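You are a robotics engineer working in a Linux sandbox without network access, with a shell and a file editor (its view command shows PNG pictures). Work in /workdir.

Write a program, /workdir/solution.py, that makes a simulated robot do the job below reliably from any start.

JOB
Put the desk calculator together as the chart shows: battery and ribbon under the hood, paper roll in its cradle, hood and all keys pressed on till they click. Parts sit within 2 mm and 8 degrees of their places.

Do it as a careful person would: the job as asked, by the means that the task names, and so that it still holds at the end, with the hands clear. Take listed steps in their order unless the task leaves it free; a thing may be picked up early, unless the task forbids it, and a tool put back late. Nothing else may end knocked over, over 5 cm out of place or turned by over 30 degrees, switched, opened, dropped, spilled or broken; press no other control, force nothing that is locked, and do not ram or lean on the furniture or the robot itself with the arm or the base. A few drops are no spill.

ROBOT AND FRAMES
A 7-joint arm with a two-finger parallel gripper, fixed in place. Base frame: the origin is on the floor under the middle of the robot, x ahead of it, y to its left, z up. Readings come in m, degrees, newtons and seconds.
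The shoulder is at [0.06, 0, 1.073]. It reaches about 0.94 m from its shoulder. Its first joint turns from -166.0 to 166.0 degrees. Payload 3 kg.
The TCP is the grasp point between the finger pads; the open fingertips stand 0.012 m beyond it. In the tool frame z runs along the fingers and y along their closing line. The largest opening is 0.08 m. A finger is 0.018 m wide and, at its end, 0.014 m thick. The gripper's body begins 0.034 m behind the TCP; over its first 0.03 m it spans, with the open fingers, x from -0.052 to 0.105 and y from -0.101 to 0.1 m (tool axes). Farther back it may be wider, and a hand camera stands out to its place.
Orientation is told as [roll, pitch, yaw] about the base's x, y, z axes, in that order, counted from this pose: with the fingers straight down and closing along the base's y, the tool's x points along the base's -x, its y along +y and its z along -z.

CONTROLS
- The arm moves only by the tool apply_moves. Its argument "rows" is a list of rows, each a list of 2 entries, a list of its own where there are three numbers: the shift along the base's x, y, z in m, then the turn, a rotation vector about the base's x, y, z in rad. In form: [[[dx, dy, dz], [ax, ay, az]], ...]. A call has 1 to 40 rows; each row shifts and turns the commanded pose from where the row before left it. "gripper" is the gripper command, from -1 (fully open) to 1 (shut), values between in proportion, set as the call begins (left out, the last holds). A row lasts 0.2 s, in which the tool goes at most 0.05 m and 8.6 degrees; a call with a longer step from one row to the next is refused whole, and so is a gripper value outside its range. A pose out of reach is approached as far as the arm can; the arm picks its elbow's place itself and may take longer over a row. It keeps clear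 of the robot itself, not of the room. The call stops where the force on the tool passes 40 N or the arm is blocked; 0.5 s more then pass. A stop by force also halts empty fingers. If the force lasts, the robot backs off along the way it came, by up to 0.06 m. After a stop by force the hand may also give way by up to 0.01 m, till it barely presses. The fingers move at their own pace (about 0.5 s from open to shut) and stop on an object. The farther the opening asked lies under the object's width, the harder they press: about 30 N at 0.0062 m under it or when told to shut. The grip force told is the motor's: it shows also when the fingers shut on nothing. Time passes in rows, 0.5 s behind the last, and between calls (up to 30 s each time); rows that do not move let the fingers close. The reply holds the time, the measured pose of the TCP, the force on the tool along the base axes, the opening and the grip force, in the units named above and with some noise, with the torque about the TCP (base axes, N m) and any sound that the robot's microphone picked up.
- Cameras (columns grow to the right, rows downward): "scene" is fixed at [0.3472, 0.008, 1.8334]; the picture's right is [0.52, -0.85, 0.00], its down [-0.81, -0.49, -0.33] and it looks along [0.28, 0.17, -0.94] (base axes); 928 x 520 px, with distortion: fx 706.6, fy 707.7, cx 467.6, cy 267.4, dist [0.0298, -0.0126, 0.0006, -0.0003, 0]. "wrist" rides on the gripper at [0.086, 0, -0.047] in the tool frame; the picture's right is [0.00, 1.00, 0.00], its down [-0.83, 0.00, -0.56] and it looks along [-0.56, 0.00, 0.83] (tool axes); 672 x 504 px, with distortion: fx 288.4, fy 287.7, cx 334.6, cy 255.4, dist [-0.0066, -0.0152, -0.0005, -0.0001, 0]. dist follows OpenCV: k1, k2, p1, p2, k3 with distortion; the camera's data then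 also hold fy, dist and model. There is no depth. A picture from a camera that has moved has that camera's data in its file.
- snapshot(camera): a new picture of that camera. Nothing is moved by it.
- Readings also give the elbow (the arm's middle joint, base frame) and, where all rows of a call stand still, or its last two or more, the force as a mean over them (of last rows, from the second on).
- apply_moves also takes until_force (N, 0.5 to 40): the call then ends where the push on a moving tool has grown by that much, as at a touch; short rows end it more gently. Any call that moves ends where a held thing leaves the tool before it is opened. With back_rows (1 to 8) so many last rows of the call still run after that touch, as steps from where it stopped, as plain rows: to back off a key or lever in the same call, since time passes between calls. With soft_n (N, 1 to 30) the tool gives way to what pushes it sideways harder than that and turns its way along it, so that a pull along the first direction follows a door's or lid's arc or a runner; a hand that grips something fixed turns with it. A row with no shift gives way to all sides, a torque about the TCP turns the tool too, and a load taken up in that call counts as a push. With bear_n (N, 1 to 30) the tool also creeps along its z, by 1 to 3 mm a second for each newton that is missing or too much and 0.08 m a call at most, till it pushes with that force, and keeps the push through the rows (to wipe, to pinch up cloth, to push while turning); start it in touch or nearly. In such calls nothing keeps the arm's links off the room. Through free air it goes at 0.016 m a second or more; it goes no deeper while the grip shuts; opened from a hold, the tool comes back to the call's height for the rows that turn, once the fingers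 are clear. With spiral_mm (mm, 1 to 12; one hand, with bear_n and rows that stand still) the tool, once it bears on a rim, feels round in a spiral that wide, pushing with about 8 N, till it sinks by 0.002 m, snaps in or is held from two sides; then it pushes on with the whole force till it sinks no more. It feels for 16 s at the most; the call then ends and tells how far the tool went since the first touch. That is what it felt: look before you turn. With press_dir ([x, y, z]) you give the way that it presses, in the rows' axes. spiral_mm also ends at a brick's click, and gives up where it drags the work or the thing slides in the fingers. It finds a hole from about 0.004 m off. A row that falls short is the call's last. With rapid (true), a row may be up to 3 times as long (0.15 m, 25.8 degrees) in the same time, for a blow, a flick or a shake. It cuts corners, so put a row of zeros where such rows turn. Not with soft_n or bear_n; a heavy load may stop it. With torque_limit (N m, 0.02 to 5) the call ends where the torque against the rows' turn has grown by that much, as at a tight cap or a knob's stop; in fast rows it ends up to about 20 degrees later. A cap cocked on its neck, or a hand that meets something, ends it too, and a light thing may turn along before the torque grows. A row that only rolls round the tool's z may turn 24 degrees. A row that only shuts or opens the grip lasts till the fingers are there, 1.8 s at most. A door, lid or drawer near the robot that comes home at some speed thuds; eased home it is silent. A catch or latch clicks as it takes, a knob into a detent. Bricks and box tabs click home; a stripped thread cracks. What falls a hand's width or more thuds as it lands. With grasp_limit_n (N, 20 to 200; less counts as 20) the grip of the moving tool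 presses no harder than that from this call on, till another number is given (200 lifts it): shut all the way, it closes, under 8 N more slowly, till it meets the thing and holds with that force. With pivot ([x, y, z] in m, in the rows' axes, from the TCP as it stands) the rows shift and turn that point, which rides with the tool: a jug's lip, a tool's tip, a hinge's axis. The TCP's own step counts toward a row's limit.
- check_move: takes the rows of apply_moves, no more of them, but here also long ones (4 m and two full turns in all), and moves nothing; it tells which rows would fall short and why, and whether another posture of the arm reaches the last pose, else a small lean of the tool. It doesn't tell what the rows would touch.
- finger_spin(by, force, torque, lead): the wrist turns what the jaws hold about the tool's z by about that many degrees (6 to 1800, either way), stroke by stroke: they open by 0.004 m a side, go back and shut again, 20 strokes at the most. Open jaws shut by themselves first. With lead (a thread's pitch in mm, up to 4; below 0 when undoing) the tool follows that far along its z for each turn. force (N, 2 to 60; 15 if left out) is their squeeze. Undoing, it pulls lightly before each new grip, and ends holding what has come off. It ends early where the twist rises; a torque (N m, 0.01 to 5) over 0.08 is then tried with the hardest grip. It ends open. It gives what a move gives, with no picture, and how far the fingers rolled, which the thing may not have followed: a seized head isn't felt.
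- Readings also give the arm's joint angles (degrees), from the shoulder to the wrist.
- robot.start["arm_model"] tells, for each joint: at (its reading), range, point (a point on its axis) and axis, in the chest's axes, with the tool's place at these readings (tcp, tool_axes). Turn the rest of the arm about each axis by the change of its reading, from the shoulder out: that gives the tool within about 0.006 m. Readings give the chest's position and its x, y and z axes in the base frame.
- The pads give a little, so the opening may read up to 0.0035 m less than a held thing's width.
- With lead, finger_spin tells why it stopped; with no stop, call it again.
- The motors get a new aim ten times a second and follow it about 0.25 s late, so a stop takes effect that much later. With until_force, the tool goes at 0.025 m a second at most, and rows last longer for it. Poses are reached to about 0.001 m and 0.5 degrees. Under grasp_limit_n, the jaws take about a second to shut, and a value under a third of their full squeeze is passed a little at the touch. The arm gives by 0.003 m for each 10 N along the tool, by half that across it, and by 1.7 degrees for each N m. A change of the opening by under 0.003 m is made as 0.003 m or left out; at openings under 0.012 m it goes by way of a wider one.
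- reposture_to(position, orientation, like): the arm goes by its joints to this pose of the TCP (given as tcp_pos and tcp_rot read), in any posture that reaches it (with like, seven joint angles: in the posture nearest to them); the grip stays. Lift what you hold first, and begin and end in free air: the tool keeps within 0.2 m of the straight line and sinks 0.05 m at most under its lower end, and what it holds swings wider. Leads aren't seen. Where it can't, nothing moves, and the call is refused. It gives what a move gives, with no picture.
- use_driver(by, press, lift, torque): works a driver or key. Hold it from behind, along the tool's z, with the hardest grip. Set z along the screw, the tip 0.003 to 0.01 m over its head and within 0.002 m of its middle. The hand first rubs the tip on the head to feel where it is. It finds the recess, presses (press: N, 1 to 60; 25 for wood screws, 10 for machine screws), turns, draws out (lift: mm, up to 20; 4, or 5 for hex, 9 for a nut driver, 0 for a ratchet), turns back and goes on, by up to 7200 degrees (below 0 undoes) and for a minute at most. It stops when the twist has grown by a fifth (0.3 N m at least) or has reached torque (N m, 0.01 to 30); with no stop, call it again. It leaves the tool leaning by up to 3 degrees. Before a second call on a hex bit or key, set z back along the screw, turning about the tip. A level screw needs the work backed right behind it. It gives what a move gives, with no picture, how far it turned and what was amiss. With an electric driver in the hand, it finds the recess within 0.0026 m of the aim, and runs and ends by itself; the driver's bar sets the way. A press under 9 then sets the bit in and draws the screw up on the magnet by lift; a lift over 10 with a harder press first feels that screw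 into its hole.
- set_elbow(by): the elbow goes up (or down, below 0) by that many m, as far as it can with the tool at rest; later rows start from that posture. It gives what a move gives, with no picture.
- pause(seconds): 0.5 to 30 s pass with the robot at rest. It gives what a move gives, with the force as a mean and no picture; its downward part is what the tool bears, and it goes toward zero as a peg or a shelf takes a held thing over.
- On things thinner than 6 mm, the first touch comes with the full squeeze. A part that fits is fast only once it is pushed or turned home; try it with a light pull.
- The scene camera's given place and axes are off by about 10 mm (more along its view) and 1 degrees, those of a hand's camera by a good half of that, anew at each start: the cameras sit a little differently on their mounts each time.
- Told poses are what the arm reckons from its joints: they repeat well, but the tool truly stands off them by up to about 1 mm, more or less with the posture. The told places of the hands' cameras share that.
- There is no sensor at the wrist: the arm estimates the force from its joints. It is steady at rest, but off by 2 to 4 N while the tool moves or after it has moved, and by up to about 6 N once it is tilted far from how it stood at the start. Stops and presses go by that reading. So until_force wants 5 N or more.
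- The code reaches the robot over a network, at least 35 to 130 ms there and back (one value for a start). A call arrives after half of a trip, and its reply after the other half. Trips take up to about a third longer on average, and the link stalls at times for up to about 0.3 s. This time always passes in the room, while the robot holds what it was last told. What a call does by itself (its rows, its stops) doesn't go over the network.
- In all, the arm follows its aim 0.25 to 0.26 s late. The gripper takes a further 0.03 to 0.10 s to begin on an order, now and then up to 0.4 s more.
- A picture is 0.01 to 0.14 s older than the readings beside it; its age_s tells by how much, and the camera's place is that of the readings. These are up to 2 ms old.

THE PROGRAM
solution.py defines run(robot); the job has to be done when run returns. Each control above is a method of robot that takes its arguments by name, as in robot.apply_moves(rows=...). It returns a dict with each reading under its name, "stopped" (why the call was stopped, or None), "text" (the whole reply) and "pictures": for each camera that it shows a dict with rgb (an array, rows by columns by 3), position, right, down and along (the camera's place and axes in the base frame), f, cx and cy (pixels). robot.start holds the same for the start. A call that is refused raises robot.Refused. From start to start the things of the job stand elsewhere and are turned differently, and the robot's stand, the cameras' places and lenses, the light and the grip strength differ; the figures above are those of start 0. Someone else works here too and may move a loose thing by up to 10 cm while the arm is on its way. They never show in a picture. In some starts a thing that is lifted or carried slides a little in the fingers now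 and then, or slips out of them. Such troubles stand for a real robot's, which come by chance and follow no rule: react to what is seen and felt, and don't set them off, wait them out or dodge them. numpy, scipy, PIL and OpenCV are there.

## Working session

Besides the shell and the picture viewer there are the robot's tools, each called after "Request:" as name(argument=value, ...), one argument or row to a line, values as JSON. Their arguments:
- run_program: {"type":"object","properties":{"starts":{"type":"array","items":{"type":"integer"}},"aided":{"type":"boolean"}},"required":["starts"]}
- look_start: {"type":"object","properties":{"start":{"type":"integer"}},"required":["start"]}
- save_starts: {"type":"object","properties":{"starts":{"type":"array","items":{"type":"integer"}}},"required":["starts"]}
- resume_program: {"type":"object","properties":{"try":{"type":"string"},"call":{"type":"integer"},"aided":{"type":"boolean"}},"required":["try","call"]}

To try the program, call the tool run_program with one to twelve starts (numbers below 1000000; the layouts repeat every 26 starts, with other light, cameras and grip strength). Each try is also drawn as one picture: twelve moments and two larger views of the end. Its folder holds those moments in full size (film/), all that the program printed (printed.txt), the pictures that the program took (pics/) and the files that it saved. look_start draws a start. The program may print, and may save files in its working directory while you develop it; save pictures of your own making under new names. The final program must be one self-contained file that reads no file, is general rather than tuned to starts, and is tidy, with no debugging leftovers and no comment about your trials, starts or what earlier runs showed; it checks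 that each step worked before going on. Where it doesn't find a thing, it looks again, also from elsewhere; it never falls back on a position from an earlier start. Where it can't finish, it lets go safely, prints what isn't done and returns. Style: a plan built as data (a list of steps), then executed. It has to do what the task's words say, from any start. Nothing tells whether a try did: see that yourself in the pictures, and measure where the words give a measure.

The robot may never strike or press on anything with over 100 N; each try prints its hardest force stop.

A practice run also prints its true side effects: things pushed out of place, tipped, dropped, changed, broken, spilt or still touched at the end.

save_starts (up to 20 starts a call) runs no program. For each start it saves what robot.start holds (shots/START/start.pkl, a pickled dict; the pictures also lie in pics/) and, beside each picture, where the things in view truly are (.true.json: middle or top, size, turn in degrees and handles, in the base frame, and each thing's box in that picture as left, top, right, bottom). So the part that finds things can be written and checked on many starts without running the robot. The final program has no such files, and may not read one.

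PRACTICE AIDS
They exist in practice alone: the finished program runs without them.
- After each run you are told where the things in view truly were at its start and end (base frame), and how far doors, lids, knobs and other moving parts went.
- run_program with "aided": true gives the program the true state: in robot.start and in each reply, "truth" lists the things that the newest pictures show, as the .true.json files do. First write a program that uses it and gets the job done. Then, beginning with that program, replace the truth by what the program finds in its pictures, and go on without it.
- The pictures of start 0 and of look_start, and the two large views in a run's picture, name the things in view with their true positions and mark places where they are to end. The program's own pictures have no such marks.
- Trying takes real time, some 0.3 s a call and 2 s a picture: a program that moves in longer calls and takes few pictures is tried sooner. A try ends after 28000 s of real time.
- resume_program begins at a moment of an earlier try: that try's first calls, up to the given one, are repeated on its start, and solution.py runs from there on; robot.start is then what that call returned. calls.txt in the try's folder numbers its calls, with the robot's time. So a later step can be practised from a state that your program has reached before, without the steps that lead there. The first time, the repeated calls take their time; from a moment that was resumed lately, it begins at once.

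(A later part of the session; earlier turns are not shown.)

```bash
cd /workdir && cat src/25_parts.py src/30_picture.py src/35_edges.py
```

```text
# ---------------------------------------------------------------- the parts (mm)

# Print as strokes: (contrast, width, "x,y x,y ... | ...") through points about the part's middle.
PRINT = {
    "7": [(-1, 1.6, "-2.6,5 2.5,4.9 | 2.4,4.2 -0.1,-0.2 -1.2,-3.7")],
    "8": [(-1, 1.5, "-0.1,5.1 2.2,4.2 2,2 -0.1,0.9 -2,2.2 -2,4.1 -0.1,5.1 | 0,0.9 1.9,0.2 2.6,-2.4 -0.1,-3.7 -2.5,-2.1 -1.7,0.2 0,0.9")],
    "9": [(-1, 1.4, "-0.1,5 2,4 2.2,1.3 0.1,0.1 -2.1,0.9 -2.1,3.9 -0.1,5 | 2.7,2.6 2.3,-1.9 -0.1,-3.6 -2.3,-2.7 | -2.2,-6 2.3,-5.9")],
    "C": [(1, 2.1, "3.5,3.4 0.9,4.8 -3.1,3.2 -3,-2.2 1.1,-3.8 3.6,-2.1")],
    "4": [(-1, 1.4, "1.6,4.8 1.6,-3.8 | 0.8,4.8 -3.2,-1 | -3.2,-1.6 3.1,-1.8")],
    "5": [(-1, 1.5, "2,4.9 -2.2,4.6 | -2.1,4.7 -2.3,0.8 | -2.3,0.8 1.6,0.9 2.5,-2.3 -0.1,-3.9 -2.4,-2.8")],
    "6": [(-1, 1.4, "0.4,1 2.1,0.2 2.4,-2.4 0.5,-3.9 -2,-2.9 -1.9,0 0.4,1 | -2.7,-1.1 -2.1,3.1 0.1,4.8 2.1,3.9 | -2.6,-6.2 2.6,-6.2")],
    "ST": [(1, 1.4, "-1.2,3.4 -4.1,4.1 -5.8,2.3 -3.4,0.9 -0.8,-0.6 -2.6,-2.7 -6,-1.7 | 1.3,3.9 6.5,3.9 | 3.8,3.9 3.8,-2.6")],
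    "1": [(-1, 1.6, "0.2,4.7 0.2,-3.8 | 0,4.8 -2.3,3.9 | -2.3,-3.9 2.5,-3.9")],
    "2": [(-1, 1.5, "-2.7,3.7 0,5 2.1,2.7 -0.5,-0.6 -2.8,-3 | -2.9,-3.6 2.3,-3.7")],
    "3": [(-1, 1.5, "-2.4,3.6 -0.5,4.7 2.3,3.5 0.6,0.3 | 0,0.6 2.6,-1.6 0.4,-4 -2.6,-2.6")],
    "ADD": [(1, 1.1, "-6.4,-0.9 -5.1,2.6 | -4.7,2.5 -3.3,-1 | -6,0.1 -3.8,-0.1 | -1.6,2.6 -1.7,-1.1 | -1.6,2.6 0.9,2.1 1.3,-0.4 -1.8,-1.1 | 3.2,2.5 3.1,-1 | 3.2,2.6 5.8,2 6,-0.5 3,-1")],
    "0": [(-1, 1.6, "0.1,4.9 2.3,3.1 2.1,-2 0.3,-3.7 -1.9,-2.4 -2.3,2.8 0.1,4.9")],
    "00": [(1, 1.6, "-3.6,4.3 -1.8,3 -1.7,-1.6 -3.6,-3.2 -5.7,-1.6 -5.6,3.1 -3.6,4.3 | 3.6,4.3 5.4,3.1 5.5,-1.6 3.6,-3.2 1.5,-1.6 1.7,3.1 3.6,4.3")],
    "battery": [(-1, 1.8, "-5.3,5.7 -3.3,4.3 -3.3,1.7 -5.2,0.4 -7.8,1 -8.1,4.5 -5.3,5.7 | -2.8,2.9 -3.2,-2 -5.8,-3.8 -8.1,-2.8 | 0.4,5.7 3.8,-3.6 | 8,5.6 4.7,-3.6"),
                (-1, 11, "-14,18 14,18"), (-0.3, 2.6, "-8.5,-11.2 8.5,-11.2")],
    "ribbon": [(0.16, 16, "0,1 0.1,1"), (0.4, 4.6, "0,1 0.1,1"), (1, 7, "-9,18 9,18"), (0.2, 4, "-10,-15.5 10,-15.5")],
    "hood": [(1, 54, "0,-34 0,34")],
    "roll": [(1, 50, "-7,0 7,0")],
}


def drawn(strokes, points, blur):
    """The shade of a print at points of its face."""
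    flat, shade = points[:, :2] / MM, np.zeros(len(points))
    for contrast, width, paths in strokes:
        distance = np.full(len(points), np.inf)
        for path in paths.split("|"):
            knots = np.array([knot.split(",") for knot in path.split()], float)
            ends = "periodic" if (knots[0] == knots[-1]).all() else "natural"
            curve = CubicSpline(np.linspace(0, 1, len(knots)), knots, bc_type=ends)(np.linspace(0, 1, 80))
            distance = np.minimum(distance, cKDTree(curve).query(flat)[0])
        shade += contrast * (ndtr((width / 2 - distance) / blur) - ndtr((-width / 2 - distance) / blur))
    return shade


DISC = grid(np.arange(-8, 9), np.arange(-8, 9), [0])
DISC = DISC[np.linalg.norm(DISC, axis=1) < 8.3]
TURNS = np.arange(0, 360, 10)


class Part:
    """A part; its frame lies in the middle of its underside, and has the calculator's axes when it is seated."""
    printed = True
    tint = (0.2, 0.5, 0.3)    # the mix of red, green and blue that shows its print best, also under glare
    rounding = 1.5 * MM
    coarseness = 1.0          # mm between the points of the disc that it is recognised by
    turns = (0, 180)          # turns that leave its outline as it is
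    slips = ()                # by how much a fit of its outline is apt to be off
    depths = (9 * MM, 9 * MM)  # how far the fingers reach down its sides, closing along its y and along its x
    closings = (90,)          # the hand's turns from which it can be seated
    entry = 8 * MM            # height over its seat from which it is guided
    rest = 0.0                # height at which it lies before it is pressed
    let_go = 2 * MM             # greatest height at which it may be let go
    play = 2 * MM             # how far it may slide in the fingers and still be seated
    clicks = False
    firmness = 10.0           # N

    def __init__(self, name, size, seat):
        self.name, self.size, self.seat = name, np.array(size) * MM, pose(*np.array(seat) * MM)
        self.height = self.size[2]
        self.box = Box((-size[0] / 2, -size[1] / 2, 0), (size[0] / 2, size[1] / 2, size[2]))
        self.skin = self.box.points(4 * MM)
        self.hull = self.corners()
        self.face = self.print_points()
        self.shades = drawn(PRINT[name], self.face, 0.6)
        disc = DISC * self.coarseness * MM
        self.templates = normalised(np.float32([drawn(PRINT[name], carry(pose(yaw=-turn), disc), 0.8 * self.coarseness)
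                                                for turn in TURNS]))

    def corners(self):
        return self.box.corners(self.rounding)

    def print_points(self):
        x, y = self.size[:2] / 2 - 2 * MM
        return grid(np.linspace(-x, x, 19), np.linspace(-y, y, 31), [self.height])


class Battery(Part):
    tint, coarseness = (0.3, 0.7, -0.9), 1.3


class Ribbon(Part):
    tint, coarseness = (0.56, -0.85, 0.59), 1.3


class Key(Part):
    depths = (5 * MM, 5 * MM)
    closings = (0, 90)
    entry, rest, let_go = 9 * MM, 1 * MM, 7 * MM
    clicks, firmness = True, 36.0

    def __init__(self, name, x, y, wide=18.7, long=18.7):
        super().__init__(name, (wide, long, 14.1), (x, y, 41))
        if wide == long:
            self.turns = (0, 90, 180, 270)

    def print_points(self):
        axis = np.linspace(-7.2, 7.2, 19) * MM
        return grid(axis, axis, [self.height])


class Hood(Part):
    printed, coarseness = False, 9.0
    slips = (pose(y=-9 * MM), pose(y=9 * MM))
    depths = (14 * MM, 14 * MM)
    rest, let_go = 1 * MM, 4 * MM
    clicks, firmness = True, 36.0


class Roll(Part):
    printed, coarseness, rounding = False, 5.5, 0.0
    slips = (pose(yaw=45), pose(yaw=90), pose(yaw=135))
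    depths = (28 * MM, 16 * MM)
    entry, let_go, play, firmness = 17 * MM, 4 * MM, 3 * MM, 0.0

    def corners(self):
        length, radius = self.size[:2] / 2
        return np.array([(end, radius * np.cos(angle), radius * (1 + np.sin(angle)))
                         for end in (-length, length) for angle in np.radians(np.arange(0, 360, 10))])


PARTS = [Battery("battery", (26.4, 44.7, 17.9), (65, -66.7, 36.2)), Ribbon("ribbon", (29.4, 43.2, 17.9), (65, -13, 36.2)),
         Hood("hood", (50.7, 114.3, 26.7), (65, -40, 36)), Roll("roll", (57, 45, 45), (65, 66, 39.5)),
         Key("7", -81, 3), Key("8", -53, 3), Key("9", -25, 3), Key("C", 3, 3),
         Key("4", -81, -25), Key("5", -53, -25), Key("6", -25, -25), Key("ST", 3, -25),
         Key("1", -81, -53), Key("2", -53, -53), Key("3", -25, -53), Key("ADD", 3, -67, long=46.7),
         Key("0", -67, -81, wide=46.7), Key("00", -25, -81)]

# ---------------------------------------------------------------- pictures

# Colour axes in which the desk's grain and shadows count for little.
OFF_WOOD = np.float32([[0.22, 0.17, 0.11], [-0.44, 0.0, 0.90], [-0.50, 0.83, -0.24]]).T


class Picture:
    """A picture with its camera; mount corrects the camera's told place."""

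    def __init__(self, data, mount=np.eye(4), hand=()):
        self.rgb = np.asarray(data["rgb"], np.float32)
        self.greyness = (self.rgb[..., 2] - self.rgb[..., 0]) / (self.rgb.sum(2) + 30)
        self.off_wood = self.rgb @ OFF_WOOD
        self.focus = np.array([data["f"], data.get("fy", data["f"])])
        self.centre = np.array([data["cx"], data["cy"]])
        self.lens = data.get("dist", np.zeros(5))
        self.told = np.eye(4)
        self.told[:3, :3] = Rotation.from_matrix(np.c_[data["right"], data["down"], data["along"]]).as_matrix()
        self.told[:3, 3] = data["position"]
        self.hand = hand
        self.remount(mount)

    def remount(self, mount):
        self.frame = self.told @ mount
        self.eye = self.frame[:3, 3]

    def project(self, points):
        """The pixels of points in the base frame; far outside the picture for those out of view."""
        local = (points - self.eye) @ self.frame[:3, :3]
        depth = np.maximum(local[..., 2], 1e-6)
        x, y = local[..., 0] / depth, local[..., 1] / depth
        k1, k2, p1, p2, k3 = self.lens
        r = np.minimum(x * x + y * y, 2.6)
        bend = 1 + r * (k1 + r * (k2 + r * k3)) + 2 * np.clip(p1 * y + p2 * x, -0.1, 0.1)
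        return np.clip(np.stack([x * bend + p2 * r, y * bend + p1 * r], -1) * self.focus + self.centre, -9e3, 9e3)

    def sees(self, points, covers=(), margin=1 * MM):
        """Which points are in the picture, and covered neither by the hand nor by the given boxes."""
        pixels = self.project(points)
        seen = ((pixels > 4) & (pixels < np.array(self.rgb.shape[1::-1]) - 5)).all(-1)
        for box in [*self.hand, *covers]:
            seen[seen] = ~box.hides(self.eye, points[seen], margin)
        return seen

    def read(self, image, points):
        return interpolate(image, self.project(points))


def interpolate(image, pixels):
    """The values of an image between its pixels."""
    pixels = np.clip(pixels, 0, np.array(image.shape[1::-1]) - 1.001)
    column, row = pixels[..., 0].astype(int), pixels[..., 1].astype(int)
    a, b = (pixels[..., 0] - column).astype(np.float32), (pixels[..., 1] - row).astype(np.float32)
    if image.ndim == 3:
        a, b = a[..., None], b[..., None]
    return ((image[row, column] * (1 - a) + image[row, column + 1] * a) * (1 - b)
            + (image[row + 1, column] * (1 - a) + image[row + 1, column + 1] * a) * b)


def blurred(image, sigma):
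    return cv2.GaussianBlur(image, (0, 0), sigma)


def search(picture, image, pattern, centre, reach, step, yaws, covers=()):
    """Slide and turn a pattern of points and values over the desk; gives the best correlation and its pose."""
    points, values = pattern
    half, rim = int(reach / step), int(np.linalg.norm(points[:, :2], axis=1).max() / step) + 1
    axis = np.arange(-half - rim, half + rim + 1) * step
    heights, layer_of = np.unique(points[:, 2], return_inverse=True)
    layers = []
    for height in heights:
        floor = centre + grid(axis, axis, [height])
        seen = picture.sees(floor, covers)
        layer = picture.read(image, floor)
        layer[~seen] = layer[seen].mean() if seen.any() else 0
        layers.append(layer.reshape(len(axis), len(axis)))
    squares = [layer * layer for layer in layers]
    weights, size = normalised(values).astype(np.float32), 2 * half + 1
    floor_variance = len(points) * (0.15 * image.std()) ** 2
    best = (-1.0, None)
    for yaw in yaws:
        total, square, match = np.zeros((3, size, size), np.float32)
        cells = np.round(carry(pose(yaw=yaw), points)[:, :2] / step).astype(int) + rim
        for (i, j), k, weight in zip(cells, layer_of, weights):
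            window = np.s_[i:i + size, j:j + size]
            total += layers[k][window]
            square += squares[k][window]
            match += layers[k][window] * weight
        score = match / np.sqrt(np.maximum(square - total * total / len(points), 0) + floor_variance)
        i, j = np.unravel_index(score.argmax(), score.shape)
        if score[i, j] > best[0]:
            best = (float(score[i, j]), pose(*(centre + [(i - half) * step, (j - half) * step, 0]), yaw))
    return best


def polish(pictures, images, pattern, start, covers=()):
    """Move a pattern on the desk to where it correlates best with several pictures."""
    points, values = pattern
    seen = [picture.sees(carry(start, points), covers) for picture in pictures]
    used = [(picture, image, points[s], normalised(values[s]), s.mean())
            for picture, image, s in zip(pictures, images, seen) if s.mean() > 0.3]
    if not used:
        return 0.0, start

    def moved(p):
        return start @ pose(p[0] * MM, p[1] * MM, 0, p[2])

    def misfit(p):
        scores = [normalised(picture.read(image, carry(moved(p), own))) @ wanted
                  for picture, image, own, wanted, _ in used]
        return -np.average(scores, weights=[entry[-1] for entry in used])

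    options = {"initial_simplex": np.r_[np.zeros((1, 3)), 4 * np.eye(3)], "xatol": 0.1, "fatol": 1e-3}
    result = minimize(misfit, np.zeros(3), method="Nelder-Mead", options=options)
    return -result.fun, moved(result.x)


def calculator_pattern(covered=()):
    """The light deck with its dark key plate and bay, without the places that parts cover."""
    points = grid(np.arange(-101.5, 103, 7), np.arange(-100, 36, 7), [37]) * MM
    for box in covered:
        points = points[box.distance(points) > 9 * MM]
    return points, 1.0 - ((PLATE.distance(points) < 1 * MM) | (BAY.distance(points) < 0))


def chart_pattern():
    """The chart's print, with a border of darker surroundings."""
    flat = grid(np.arange(-231, 232, 14), np.arange(7, 325, 16), [0])
    values = np.full(len(flat), 0.3)
    for (left, bottom, right, top), value in CHART_PRINT:
        values[((flat[:, :2] > (left, bottom)) & (flat[:, :2] < (right, top))).all(1)] = value
    return carry(CHART.frame, flat * MM), values

# ---------------------------------------------------------------- exact fits


@dataclass
class Edges:
    """Points on a thing's outline (in its own frame), and where a picture shows them."""
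    picture: Picture
    points: np.ndarray
    pixels: np.ndarray
    normals: np.ndarray
    expected: int

    def misfit(self, frame):
        return ((self.picture.project(carry(frame, self.points)) - self.pixels) * self.normals).sum(1)


def along(start, end, spacing, skip):
    length = np.linalg.norm(end - start)
    count = int((length - 2 * skip) / spacing)
    return start + unit(end - start) * np.linspace(skip, length - skip, max(count, 0))[:, None]


def outline(picture, frame, corners, rounding, spacing):
    """Points, tangents and outward directions on the outline of a convex thing with rounded edges."""
    eye = carry(inv(frame), picture.eye)
    local = carry(inv(picture.frame) @ frame, corners)
    flat = local[:, :2] / np.maximum(local[:, 2:], 1e-3)
    ring = corners[cv2.convexHull(flat.astype(np.float32), returnPoints=False)[:, 0]]
    found = []
    for start, end in zip(ring, np.roll(ring, -1, 0)):
        outward = unit(np.cross(end - start, start - eye))
        outward *= np.sign(outward @ (start - corners.mean(0)))
        points = along(start, end, spacing, spacing / 2) if np.linalg.norm(end - start) > 2 * spacing else [(start + end) / 2]
        found += [(point + rounding * outward, unit(end - start), outward) for point in points]
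    return np.array(found).reshape(-1, 3, 3).transpose(1, 0, 2)


def find_edges(picture, image, frame, rim, reach, covers=(), least=8.0):
    """Look across an expected outline for the strongest step: in a grey image, dark inside to light outside."""
    points, tangents, outward = rim
    seen = picture.sees(carry(frame, points), covers)
    points, tangents, outward = points[seen], tangents[seen], outward[seen]
    pixels = picture.project(carry(frame, points))
    tangent = unit(picture.project(carry(frame, points + tangents * MM / 10)) - pixels)
    normal = tangent[:, ::-1] * [-1, 1]
    normal *= np.sign(((picture.project(carry(frame, points + outward * MM / 10)) - pixels) * normal).sum(1))[:, None]
    offsets = np.arange(-reach - 1, reach + 1.01, 0.25)
    line = pixels[:, None] + normal[:, None] * offsets[:, None]
    profile = sum(interpolate(image, line + side * tangent[:, None]) for side in (-1.2, 0, 1.2)) / 3
    slope, offsets = profile[:, 8:] - profile[:, :-8], offsets[4:-4]
    strength = np.linalg.norm(slope, axis=2) if image.ndim == 3 else np.maximum(slope, 0)
    peak = (strength[:, 1:-1] >= strength[:, :-2]) & (strength[:, 1:-1] >= strength[:, 2:])
    merit = peak * strength[:, 1:-1] * np.exp(-0.5 * (offsets[1:-1] / reach) ** 2)
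    index, best = np.arange(len(points)), merit.argmax(1) + 1
    around = np.clip(best[:, None] + np.arange(-4, 5), 0, len(offsets) - 1)
    crest = np.maximum(strength[index[:, None], around] - 0.7 * strength[index, best][:, None], 0) + 1e-9
    offset = (crest * offsets[around]).sum(1) / crest.sum(1)
    good = merit[index, best - 1] > least
    return Edges(picture, points[good], (pixels + normal * offset[:, None])[good], normal[good], len(points))


def softened(misfit, scale):
    """Residuals whose squares grow only slowly for outliers."""
    return np.sign(misfit) * np.sqrt(np.log1p((misfit / scale) ** 2))


def agreement(edges, frame):
    """The share of the expected edge points that lie where the pose has them, and their number."""
    hits = sum(int((np.abs(e.misfit(frame)) < 1.0).sum()) for e in edges)
    return hits / max(sum(e.expected for e in edges), 1), hits


def calculator_edges(picture, frame, reach, covered, covers=()):
    """The dark outlines of the key plate and, while it is bare, of the bay."""
    covers = [box.at(frame) for box in (*covered, DISPLAY, CRADLE)] + list(covers)
    red = picture.rgb[..., 0]
    plate = outline(picture, frame, PLATE.corners(), 0, 4 * MM)
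    edges = [find_edges(picture, red, frame, plate, reach, covers + [BAY.at(frame)], 14)]
    if not any(box.distance(BAY.corners()).max() < 1 * MM for box in covered):
        edges.append(find_edges(picture, red, frame, outline(picture, frame, BAY.corners(), 0, 6 * MM), reach, covers, 14))
    return edges


def fit_calculator(pictures, start, covered=(), covers=(), reaches=(8, 4, 2)):
    """The calculator's pose from its edges; also the share and number of edge points that agree."""
    step, leeway = np.zeros(6), np.array([0.02, 0.02, 0.001, 0.001, 0.001, 0.1])
    for reach in reaches:
        edges = [e for p in pictures for e in calculator_edges(p, start @ twist(step), reach, covered, covers)]

        def residuals(p):
            misfit = np.concatenate([e.misfit(start @ twist(p)) for e in edges])
            return np.r_[softened(misfit, reach / 4), p / leeway]

        step = least_squares(residuals, step, x_scale=leeway, max_nfev=25).x
    frame = start @ twist(step)
    return (frame, *agreement(edges, frame))


def fit_mount(pictures, starts, mount):
    """How the hand's camera really sits, and the calculator's pose, from several views of the calculator."""
    leeway = np.r_[[0.01] * 3, [0.02] * 3, 0.05, 0.05, 0.0005, 0.1]
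    edges = [calculator_edges(picture, frame, 2, ()) for picture, frame in zip(pictures, starts)]
    x, y, yaw = *starts[0][:2, 3], yaw_of(starts[0])

    def frame_of(p):
        return pose(x + p[6], y + p[7], NOMINAL_DESK + p[8], yaw + np.degrees(p[9]))

    def residuals(p):
        for picture in pictures:
            picture.remount(twist(p[:6]))
        return np.concatenate([e.misfit(frame_of(p)) for own in edges for e in own])

    found = np.r_[untwist(mount), np.zeros(4)]
    for scale in (8, 2, 0.6):
        found = least_squares(lambda p: np.r_[softened(residuals(p), scale) / 3, p / leeway], found, x_scale=leeway).x
    spread = np.median(np.abs(residuals(found)))
    return twist(found[:6]), frame_of(found), spread
```

```bash
cd /workdir && cat src/40_sight.py
```

```text
# ---------------------------------------------------------------- finding the parts

ON_DESK = np.array([0.01, 0.01, 0.0005, 0.003, 0.003, 0.3])
ON_SEAT = np.array([0.005, 0.005, 0.0005, 0.02, 0.02, 0.1])
WIDE_REACHES = (14, 8, 4, 2, 1.5)


@dataclass
class Sighting:
    part: Part
    frame: np.ndarray
    score: float


def propose(picture, parts, covers, desk):
    """Poses on the desk at which a picture looks like one of the parts, the likeliest first."""
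    found, middle = [], picture.eye[:2] + 0.1 * unit(picture.frame[:2, 2])
    for kind in {type(part) for part in parts}:
        group = [part for part in parts if type(part) is kind]
        step, level = kind.coarseness * MM, desk + group[0].height * (1 if kind.printed else 0.5)
        axis = np.arange(-0.22 - 9 * step, 0.22 + 9 * step, step)
        floor = grid(middle[0] + axis, middle[1] + axis, [level])
        image = picture.rgb @ np.float32(kind.tint) if kind.printed else picture.greyness
        layer = blurred(picture.read(image, floor).reshape(len(axis), -1), 0.5)
        mean = cv2.blur(layer, (11, 11))
        spread = np.sqrt(np.maximum(cv2.blur(layer * layer, (11, 11)) - mean * mean, 0))
        cells = np.argwhere(spread[8:-8, 8:-8] > (0.09 * mean[8:-8, 8:-8] + 2 if kind.printed else 0.005)) + 8
        places = floor.reshape(len(axis), -1, 3)[tuple(cells.T)]
        seen = picture.sees(places, covers) & (np.linalg.norm(places[:, :2] - picture.eye[:2], axis=1) < 0.27)
        cells, places = cells[seen], places[seen]
        patches = normalised(layer[cells[:, :1] + DISC[:, 0], cells[:, 1:] + DISC[:, 1]])
        for part in group if len(cells) else []:
            match = patches @ part.templates.T
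            best = match.max(1)
            for _ in range(3):
                k = best.argmax()
                if best[k] > 0.6:
                    found.append(Sighting(part, pose(*places[k, :2], desk, TURNS[match[k].argmax()]), float(best[k])))
                best[np.linalg.norm(places - places[k], axis=1) < part.size.min()] = 0
    return sorted(found, key=lambda sighting: -sighting.score)


class Print:
    """A part's print as one picture should show it, apart from the uneven light on its face."""

    def __init__(self, picture, part, frame, covers):
        seen = picture.sees(carry(frame, part.face), covers)
        self.picture, self.points, self.visible = picture, part.face[seen], seen.mean() > 0.5
        self.image = picture.rgb @ np.float32(part.tint)
        if self.visible:
            x, y = self.points[:, :2].T / MM
            self.light = np.linalg.qr(np.c_[np.ones(len(x)), x, y, x * x, x * y, y * y])[0]
            self.wanted = self.evened(part.shades[seen])

    def evened(self, shades):
        return unit(shades - self.light @ (shades @ self.light))

    def shown(self, frame):
        return self.evened(self.picture.read(self.image, carry(frame, self.points)))


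def print_match(pictures, part, frame, covers=()):
    """How well the pictures show the part's print at this pose; glare in one of them counts for little."""
    prints = [Print(picture, part, frame, covers) for picture in pictures]
    matches = [own.shown(frame) @ own.wanted for own in prints if own.visible] or [0.0]
    return (np.mean(matches) + max(matches)) / 2


def fit_part(pictures, part, start, covers=(), leeway=ON_DESK, reaches=(5, 2.5, 1.5), with_print=True):
    """The pose that fits a part's outline and print best, and the share of its outline that agrees."""
    prints = [Print(picture, part, start, covers) for picture in pictures if part.printed and with_print]
    step, leeway = np.zeros(7), np.r_[leeway, 0.4]  # the last unknown: by how many pixels blur swells the outline
    widths = np.minimum(leeway, [0.1 * MM] * 3 + [0.005] * 3 + [0.1])
    for reach in reaches:
        frame = start @ twist(step[:6])
        edges = [find_edges(picture, picture.off_wood, frame,
                            outline(picture, frame, part.hull, part.rounding, part.size.sum() / 30), reach, covers)
                 for picture in pictures]

        def residuals(p):
            moved = start @ twist(p[:6])
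            outlines = [softened(e.misfit(moved) + p[6], max(reach / 4, 0.5)) for e in edges]
            shades = [8 * (own.shown(moved) - own.wanted) for own in prints if own.visible]
            return np.concatenate([*outlines, *shades, p / leeway])

        def slopes(p):
            here = residuals(p)
            return np.stack([(residuals(p + change) - here) / change.sum() for change in np.diag(widths)], 1)

        step = least_squares(residuals, step, slopes, x_scale=leeway, max_nfev=8, xtol=1e-3).x
    frame = start @ twist(step[:6])
    return frame, agreement(edges, frame)[0]


def best_views(pictures, part, frame, covers, count=3):
    """The nearest pictures that show most of the part."""
    good = [picture for picture in pictures if picture.sees(carry(frame, part.hull), covers).mean() > 0.6]
    return sorted(good, key=lambda picture: np.linalg.norm(picture.eye - frame[:3, 3]))[:count]


def examine(pictures, part, frame, covers):
    """Fit a part near a rough pose, read which one it is and how it is turned, and score the fit."""
    views = best_views(pictures, part, frame, covers)
    if not views:
        return Sighting(part, frame, 0.0)
    if not part.printed:
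        fits = [fit_part(views, part, frame, covers, reaches=WIDE_REACHES)]
        fits += [fit_part(views, part, fits[0][0] @ slip, covers, reaches=WIDE_REACHES) for slip in part.slips]
        return Sighting(part, *max(fits, key=lambda fit: fit[1]))

    def match(option):
        return print_match(views, *option, covers)

    if not isinstance(part, Key):
        _, frame = max(((part, frame @ pose(yaw=turn)) for turn in TURNS), key=match)
    frame, _ = fit_part(views, part, frame, covers, reaches=(5, 2.5), with_print=False)
    alike = [other for other in PARTS if (other.size == part.size).all()]
    part, frame = max(((other, frame @ pose(yaw=turn)) for other in alike for turn in part.turns), key=match)
    frame, share = fit_part(views, part, frame, covers, reaches=(2.5, 1.5))
    return Sighting(part, frame, np.sqrt(max(match((part, frame)), 0) * share))
```

```bash
cd /workdir && cat src/50_arm.py src/60_desk.py
```

```text
# ---------------------------------------------------------------- the arm

ROW_DECIMALS = 4  # the robot takes a row no finer than this


class Trouble(Exception):
    """A step did not go as planned."""


def azimuth(point):
    return np.degrees(np.arctan2(point[1] - SHOULDER[1], point[0] - SHOULDER[0]))


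def hand_at(point, yaw, pitch=0.0):
    """A tool pose with the fingers down, then leant about their closing line."""
    return pose(*point, yaw, pitch) @ FINGERS_DOWN


def lean_of(tool):
    """The rotation vector that tips the fingers from straight down to where they point."""
    return unit(np.cross(-UP, tool[:3, 2])) * np.arccos(np.clip(-tool[2, 2], -1, 1))


def heading(tool):
    return yaw_of(twist(np.r_[0, 0, 0, -lean_of(tool)]) @ tool)


def wrist_turn(tool):
    """The tool's heading counted from the arm's own direction, within the last joint's sweep."""
    return (heading(tool) - azimuth(tool[:3, 3]) + 135) % 360 - 135


def reachable(tool):
    flange = carry(tool, [0, 0, -0.207]) - SHOULDER
    sideways = unit(flange - tool[:3, 2] * (flange @ tool[:3, 2]))
    return 0.24 < np.linalg.norm(flange - 0.088 * sideways) < 0.712 and -105 < wrist_turn(tool) < 195


def way(start, goal, stride=0.04):
    """Tool poses on the straight line to the goal, turning the way that the wrist allows."""
    swing = (azimuth(goal[:3, 3]) - azimuth(start[:3, 3]) + 180) % 360 - 180
    turn = wrist_turn(goal) - wrist_turn(start) + swing
    first, last = np.r_[start[:3, 3], lean_of(start)], np.r_[goal[:3, 3], lean_of(goal)]
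    shift, tip = np.linalg.norm((last - first).reshape(2, 3), axis=1)
    count = int(max(shift / stride, np.hypot(turn, np.degrees(tip)) / 7.5)) + 1
    return [twist(first + (last - first) * s) @ hand_at((0, 0, 0), heading(start) + turn * s)
            for s in np.arange(1, count + 1) / count]


class Arm:
    """The robot's controls, in terms of tool poses; aim is the pose that the robot was last told.

    A touch shifts the robot's aim; doubt weighs what is not known of it against the scatter of a reached pose.
    """

    def __init__(self, robot):
        self.robot, self.state, self.mount, self.clicked = robot, robot.start, np.eye(4), False
        self.aim, self.doubt = self.tool, 1.0

    @property
    def tool(self):
        result = pose(*self.state["tcp_pos"])
        result[:3, :3] = Rotation.from_euler("xyz", self.state["tcp_rot"], degrees=True).as_matrix()
        return result @ FINGERS_DOWN

    @property
    def opening(self):
        return self.state["width"]

    @property
    def force(self):
        return np.array(self.state.get("mean force", self.state["force"]))

    def follow(self, path, opening=None, **options):
        """One call of the robot, with a row for each pose; gives why it was stopped, if it was."""
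        rows, told = [], self.aim
        for there in path:
            shift = np.round(there[:3, 3] - told[:3, 3], ROW_DECIMALS)
            turn = np.round(Rotation.from_matrix(there[:3, :3] @ told[:3, :3].T).as_rotvec(), ROW_DECIMALS)
            rows.append([shift.tolist(), turn.tolist()])
            told = pose(*shift + told[:3, 3]) @ twist(np.r_[0, 0, 0, turn]) @ pose(*-told[:3, 3]) @ told
        if opening is not None:
            options["gripper"] = float(np.clip(1 - 2 * opening / FULL_OPENING, -1, 1))
        try:
            self.state = self.robot.apply_moves(rows=rows, **options)
        except self.robot.Refused as refusal:
            raise Trouble(f"a move was refused: {refusal}")
        self.clicked |= any(sound in str(self.state.get("heard", "")) for sound in ("snap", "click"))
        stopped = self.state["stopped"]
        if not stopped:
            self.aim = told
        elif "row's line" in stopped:
            nearest = min(path, key=lambda there: np.linalg.norm(there[:3, 3] - self.tool[:3, 3]))
            self.aim, self.doubt = raised(nearest, self.tool[2, 3] - nearest[2, 3]), 2.0
        else:
            self.aim, self.doubt = self.tool, 1.0
        return stopped

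    def path(self, goals, stride):
        poses = [self.aim]
        for goal in goals:
            if np.abs(goal - poses[-1]).max() > 1e-4:
                poses += way(poses[-1], goal, stride)
        return poses[1:] or poses

    def move(self, *goals, opening=None, stride=0.04, settle=1):
        """Go through the poses in free air and come to rest."""
        path = self.path(goals, stride)
        path += path[-1:] * settle
        for first in range(0, len(path), 40):
            stopped = self.follow(path[first:first + 40], opening)
            if stopped:
                raise Trouble(f"a move was stopped: {stopped}")
        error = untwist(inv(self.aim) @ self.tool)
        if np.linalg.norm(error[:3]) > 4 * MM:
            self.aim = self.tool
            raise Trouble("the arm fell short of a pose")
        self.doubt /= 1 + self.doubt
        self.aim = self.aim @ twist(self.doubt * error)

    def feel(self, goal, force=7.0, stride=3 * MM):
        """Go gently to the pose, or till something is touched; gives the height that is left."""
        path = self.path([goal], stride)[:39]
        self.follow(path + path[-1:], until_force=force)
        return self.tool[2, 3] - goal[2, 3]

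    def feel_round(self):
        """Bear lightly on what is touched and circle till the held thing sinks in."""
        self.follow([self.aim] * 3, bear_n=6, spiral_mm=3)
        self.aim, self.doubt = self.tool, 1.0

    def bear_down(self, depth, side_force):
        """Push on by so much, yielding to what pushes the tool sideways."""
        path = self.path([pose(*side_force * 0.1 * MM, -depth) @ self.aim], 1.1 * MM)
        return self.follow(path + path[-1:] * 2)

    def set_opening(self, opening):
        self.follow([self.aim], opening)

    def look(self):
        data = self.robot.snapshot(camera="wrist")["pictures"]["wrist"]
        hand = finger_boxes(self.opening + 1 * MM) + HAND_BODY[:1]
        return Picture(data, self.mount, [box.at(self.tool) for box in hand])

    def overview(self):
        return Picture(self.robot.snapshot(camera="scene")["pictures"]["scene"])

# ---------------------------------------------------------------- what is where, and how the hand fits in

GOOD_SCORE = 0.66
BODY_POINTS = np.concatenate([box.points(12 * MM) for box in HAND_BODY])


@lru_cache(maxsize=None)
def hand_points(opening_mm):
    return np.concatenate([BODY_POINTS] + [box.points(5 * MM) for box in finger_boxes(opening_mm * MM)])


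def hand(tool, opening):
    """Points on the surface of the hand."""
    return carry(tool, hand_points(round(opening / MM)))


@dataclass
class Grip:
    """The tool's pose in a part's frame; a true grip leaves the part as it lay and serves to seat it."""
    tool: np.ndarray
    cost: float
    true: bool

    def width(self, part):
        points = carry(inv(self.tool), part.skin)
        return 2 * np.abs(points[(np.abs(points[:, 0]) < 11 * MM) & (points[:, 2] < FINGERTIP), 1]).max()


@lru_cache(maxsize=None)
def grips_of(part):
    """All the ways to take a part, the plainest first."""
    grips = []
    for side, skew, pitch, roll, slide in product((0, 90, 180, 270), (0, -15, 15, -30, 30, 45),
                                                  (0, -10, 10, -20, 20, -30, 30, -35, 35, -40, 40, -45, 45),
                                                  (0, -10, 10, -18, 18), (0, -1, 1)):
        axis = side // 90 % 2
        depth, length, across = part.depths[axis], part.size[axis], part.size[1 - axis]
        if across < FULL_OPENING - 10 * MM:
            tool = (pose(yaw=side) @ pose(slide * 0.25 * length, 0, part.height - depth / 2, skew, pitch, roll)
                    @ FINGERS_DOWN @ pose(z=depth / 2 - FINGERTIP))
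            cost = abs(pitch) + 1.5 * abs(skew) + 3 * abs(roll) + 25 * abs(slide) + across / (8 * MM)
            grips.append(Grip(tool, cost, skew == roll == 0 and side % 180 in part.closings))
    return sorted(grips, key=lambda grip: grip.cost)


class Desk:
    """The places of the calculator, the chart and the parts."""

    def __init__(self):
        self.calculator = self.chart = self.strewn = None
        self.lying, self.seated = {}, []

    @property
    def level(self):
        return self.calculator[2, 3]

    def seat(self, part):
        return self.calculator @ part.seat

    def fitted(self):
        """The seated parts, in the calculator's frame."""
        return [part.box.at(part.seat) for part in self.seated]

    def fixtures(self):
        boxes = [box.at(self.calculator) for box in (DECK, BAY, DISPLAY, CRADLE, *self.fitted())]
        return boxes + [CHART.at(self.chart)]

    def things(self, without=None):
        return self.fixtures() + [part.box.at(frame) for part, frame in self.lying.items() if part is not without]

    def clearance(self, points, without=None):
        """How far the points stay from everything that stands on the desk, up to 3 cm."""
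        least, low, high = 0.03, points.min(0), points.max(0)
        for box in self.things(without) + [STEMS.at(self.calculator)]:
            corners = box.corners()
            if (corners.min(0) < high + least).all() and (corners.max(0) > low - least).all():
                near = points[points[:, 2] < corners[:, 2].max() + least]
                least = min(least, box.distance(near).min(initial=least))
        return least

    def notice(self, pictures):
        """Update the loose parts from pictures; gives those that were seen."""
        loose, covers = [part for part in PARTS if part not in self.seated], self.fixtures()
        proposals = [sighting for picture in pictures for sighting in propose(picture, loose, covers, self.level)]
        seen, tried = {}, []
        for guess in sorted(proposals, key=lambda sighting: -sighting.score):
            taken = any(part.box.at(found.frame).distance(raised(guess.frame, 5 * MM)[:3, 3]) < 5 * MM
                        for part, found in seen.items())
            before = [frame for part, frame in tried if part is guess.part]
            if (guess.score < 0.72 or guess.part in seen or taken or len(before) >= 2 + len(pictures) // 3
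                    or any(apart(frame, guess.frame) < 4 * MM for frame in before)):
                continue
            tried.append((guess.part, guess.frame))
            found = examine(pictures, guess.part, guess.frame, covers)
            if found.part in loose and found.score > (seen[found.part].score if found.part in seen else GOOD_SCORE):
                seen[found.part] = found
        for part, found in seen.items():
            self.record(part, found.frame)
        return seen

    def record(self, part, frame):
        """Note where a part lies, and forget whatever was thought to lie there."""
        box = part.box.at(frame)
        self.lying = {other: place for other, place in self.lying.items()
                      if box.distance(raised(place, 5 * MM)[:3, 3]) > 2 * MM}
        self.lying[part] = frame

    def settle(self, part, planned, tolerance):
        """Whether a part still lies as was planned for; one without print is counted the same way round."""
        if not part.printed:
            self.lying[part] = min((self.lying[part] @ pose(yaw=turn) for turn in part.turns),
                                   key=lambda frame: tilt_and_turn(frame, planned))
        return apart(self.lying[part], planned) < tolerance and tilt_and_turn(self.lying[part], planned) < 8

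    def release_pose(self, part, tool_on_part, width):
        """The lowest pose of the tool over the seat at which the fingers can open, if there is one."""
        for turn in (0,) if part.printed else part.turns:
            tool = self.seat(part) @ pose(yaw=turn) @ tool_on_part
            if reachable(tool) and reachable(raised(tool, 0.04)):
                for height in np.arange(part.rest, part.let_go - 0.4 * MM, 0.5 * MM):
                    if self.clearance(hand(raised(tool, height), width + 6 * MM), part) > 0.6 * MM:
                        return raised(tool, height)
        return None

    def opening_for(self, part, frame, grip):
        """The opening with which the fingers pass the part and its neighbours, and the room that is left."""
        tool, width = frame @ grip.tool, grip.width(part)
        for opening in (width + 12 * MM, width + 6 * MM):
            points = hand(tool, opening)
            if opening > FULL_OPENING or points[:, 2].min() < self.level + 2 * MM:
                continue
            room = self.clearance(points, part)
            if (room > (opening - width) / 3 or opening < width + 7 * MM) and \
                    part.box.at(frame).distance(carry(tool, BODY_POINTS)).min() > 2 * MM:
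                return opening, room
        return None, -1.0

    def choose_grip(self, part, frame, for_seating):
        """The plainest grip that the arm reaches and that touches nothing else, with its opening."""
        best, best_cost = None, np.inf
        for grip in grips_of(part):
            if grip.cost >= best_cost:
                break
            tool = frame @ grip.tool
            if for_seating and not grip.true or not (reachable(tool) and reachable(raised(tool, 0.05))):
                continue
            opening, room = self.opening_for(part, frame, grip)
            if room < 1 * MM:
                continue
            cost = grip.cost + 4 * max(0, 5 - room / MM)
            if for_seating:
                release = self.release_pose(part, grip.tool, grip.width(part))
                if release is None:
                    continue
                cost += (release[2, 3] - (self.seat(part) @ grip.tool)[2, 3]) / MM
            if cost < best_cost:
                best, best_cost = (grip, opening), cost
        return best

    def free_place(self, part, frame, tool_on_part, opening):
        """A pose among the strewn parts at which the held part can be put down and taken for seating."""
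        corners = self.strewn.points
        spots = grid(*[np.arange(low, high, 0.015) for low, high in zip(corners.min(0), corners.max(0))])
        spots = spots[self.strewn.find_simplex(spots) >= 0]
        room = np.min([box.distance(np.c_[spots, np.full(len(spots), self.level + 5 * MM)]) for box in self.things(part)], 0)
        far = np.linalg.norm(spots - SHOULDER[:2], axis=1)
        cost = np.linalg.norm(spots - frame[:2, 3], axis=1) + 4 * np.maximum(far - 0.74, 0) \
            + 6 * np.maximum(part.size[:2].max() / 2 + 0.03 - room, 0)
        fallback = None
        for spot, turn in product(spots[np.argsort(cost)[:60]], (0, 30, -30, 60, -60, 90, -90, 135, -135, 180)):
            place = pose(*spot, self.level, turn) @ pose(*-frame[:2, 3], -self.level) @ frame
            tool = place @ tool_on_part
            if reachable(tool) and self.clearance(np.r_[hand(tool, opening), carry(place, part.skin)], part) > 6 * MM:
                fallback = place if fallback is None else fallback
                if self.choose_grip(part, place, True):
                    return place
        if fallback is None:
            raise Trouble(f"there is no room to put down the {part.name}")
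        return fallback

    def route(self, start, goal, points, without=None):
        """Up, across and down, as low as lets the given points of the hand and its load pass everything."""
        for height in max(start[2, 3], goal[2, 3]) + np.arange(0, 0.2, 0.012):
            first, last = raised(start, height - start[2, 3]), raised(goal, height - goal[2, 3])
            swept = np.concatenate([carry(tool, points) for tool in way(first, last, 0.02)])
            if swept[:, 2].min() > self.level + 10 * MM and self.clearance(swept, without) > 9 * MM:
                break
        return [first, last, goal]
```

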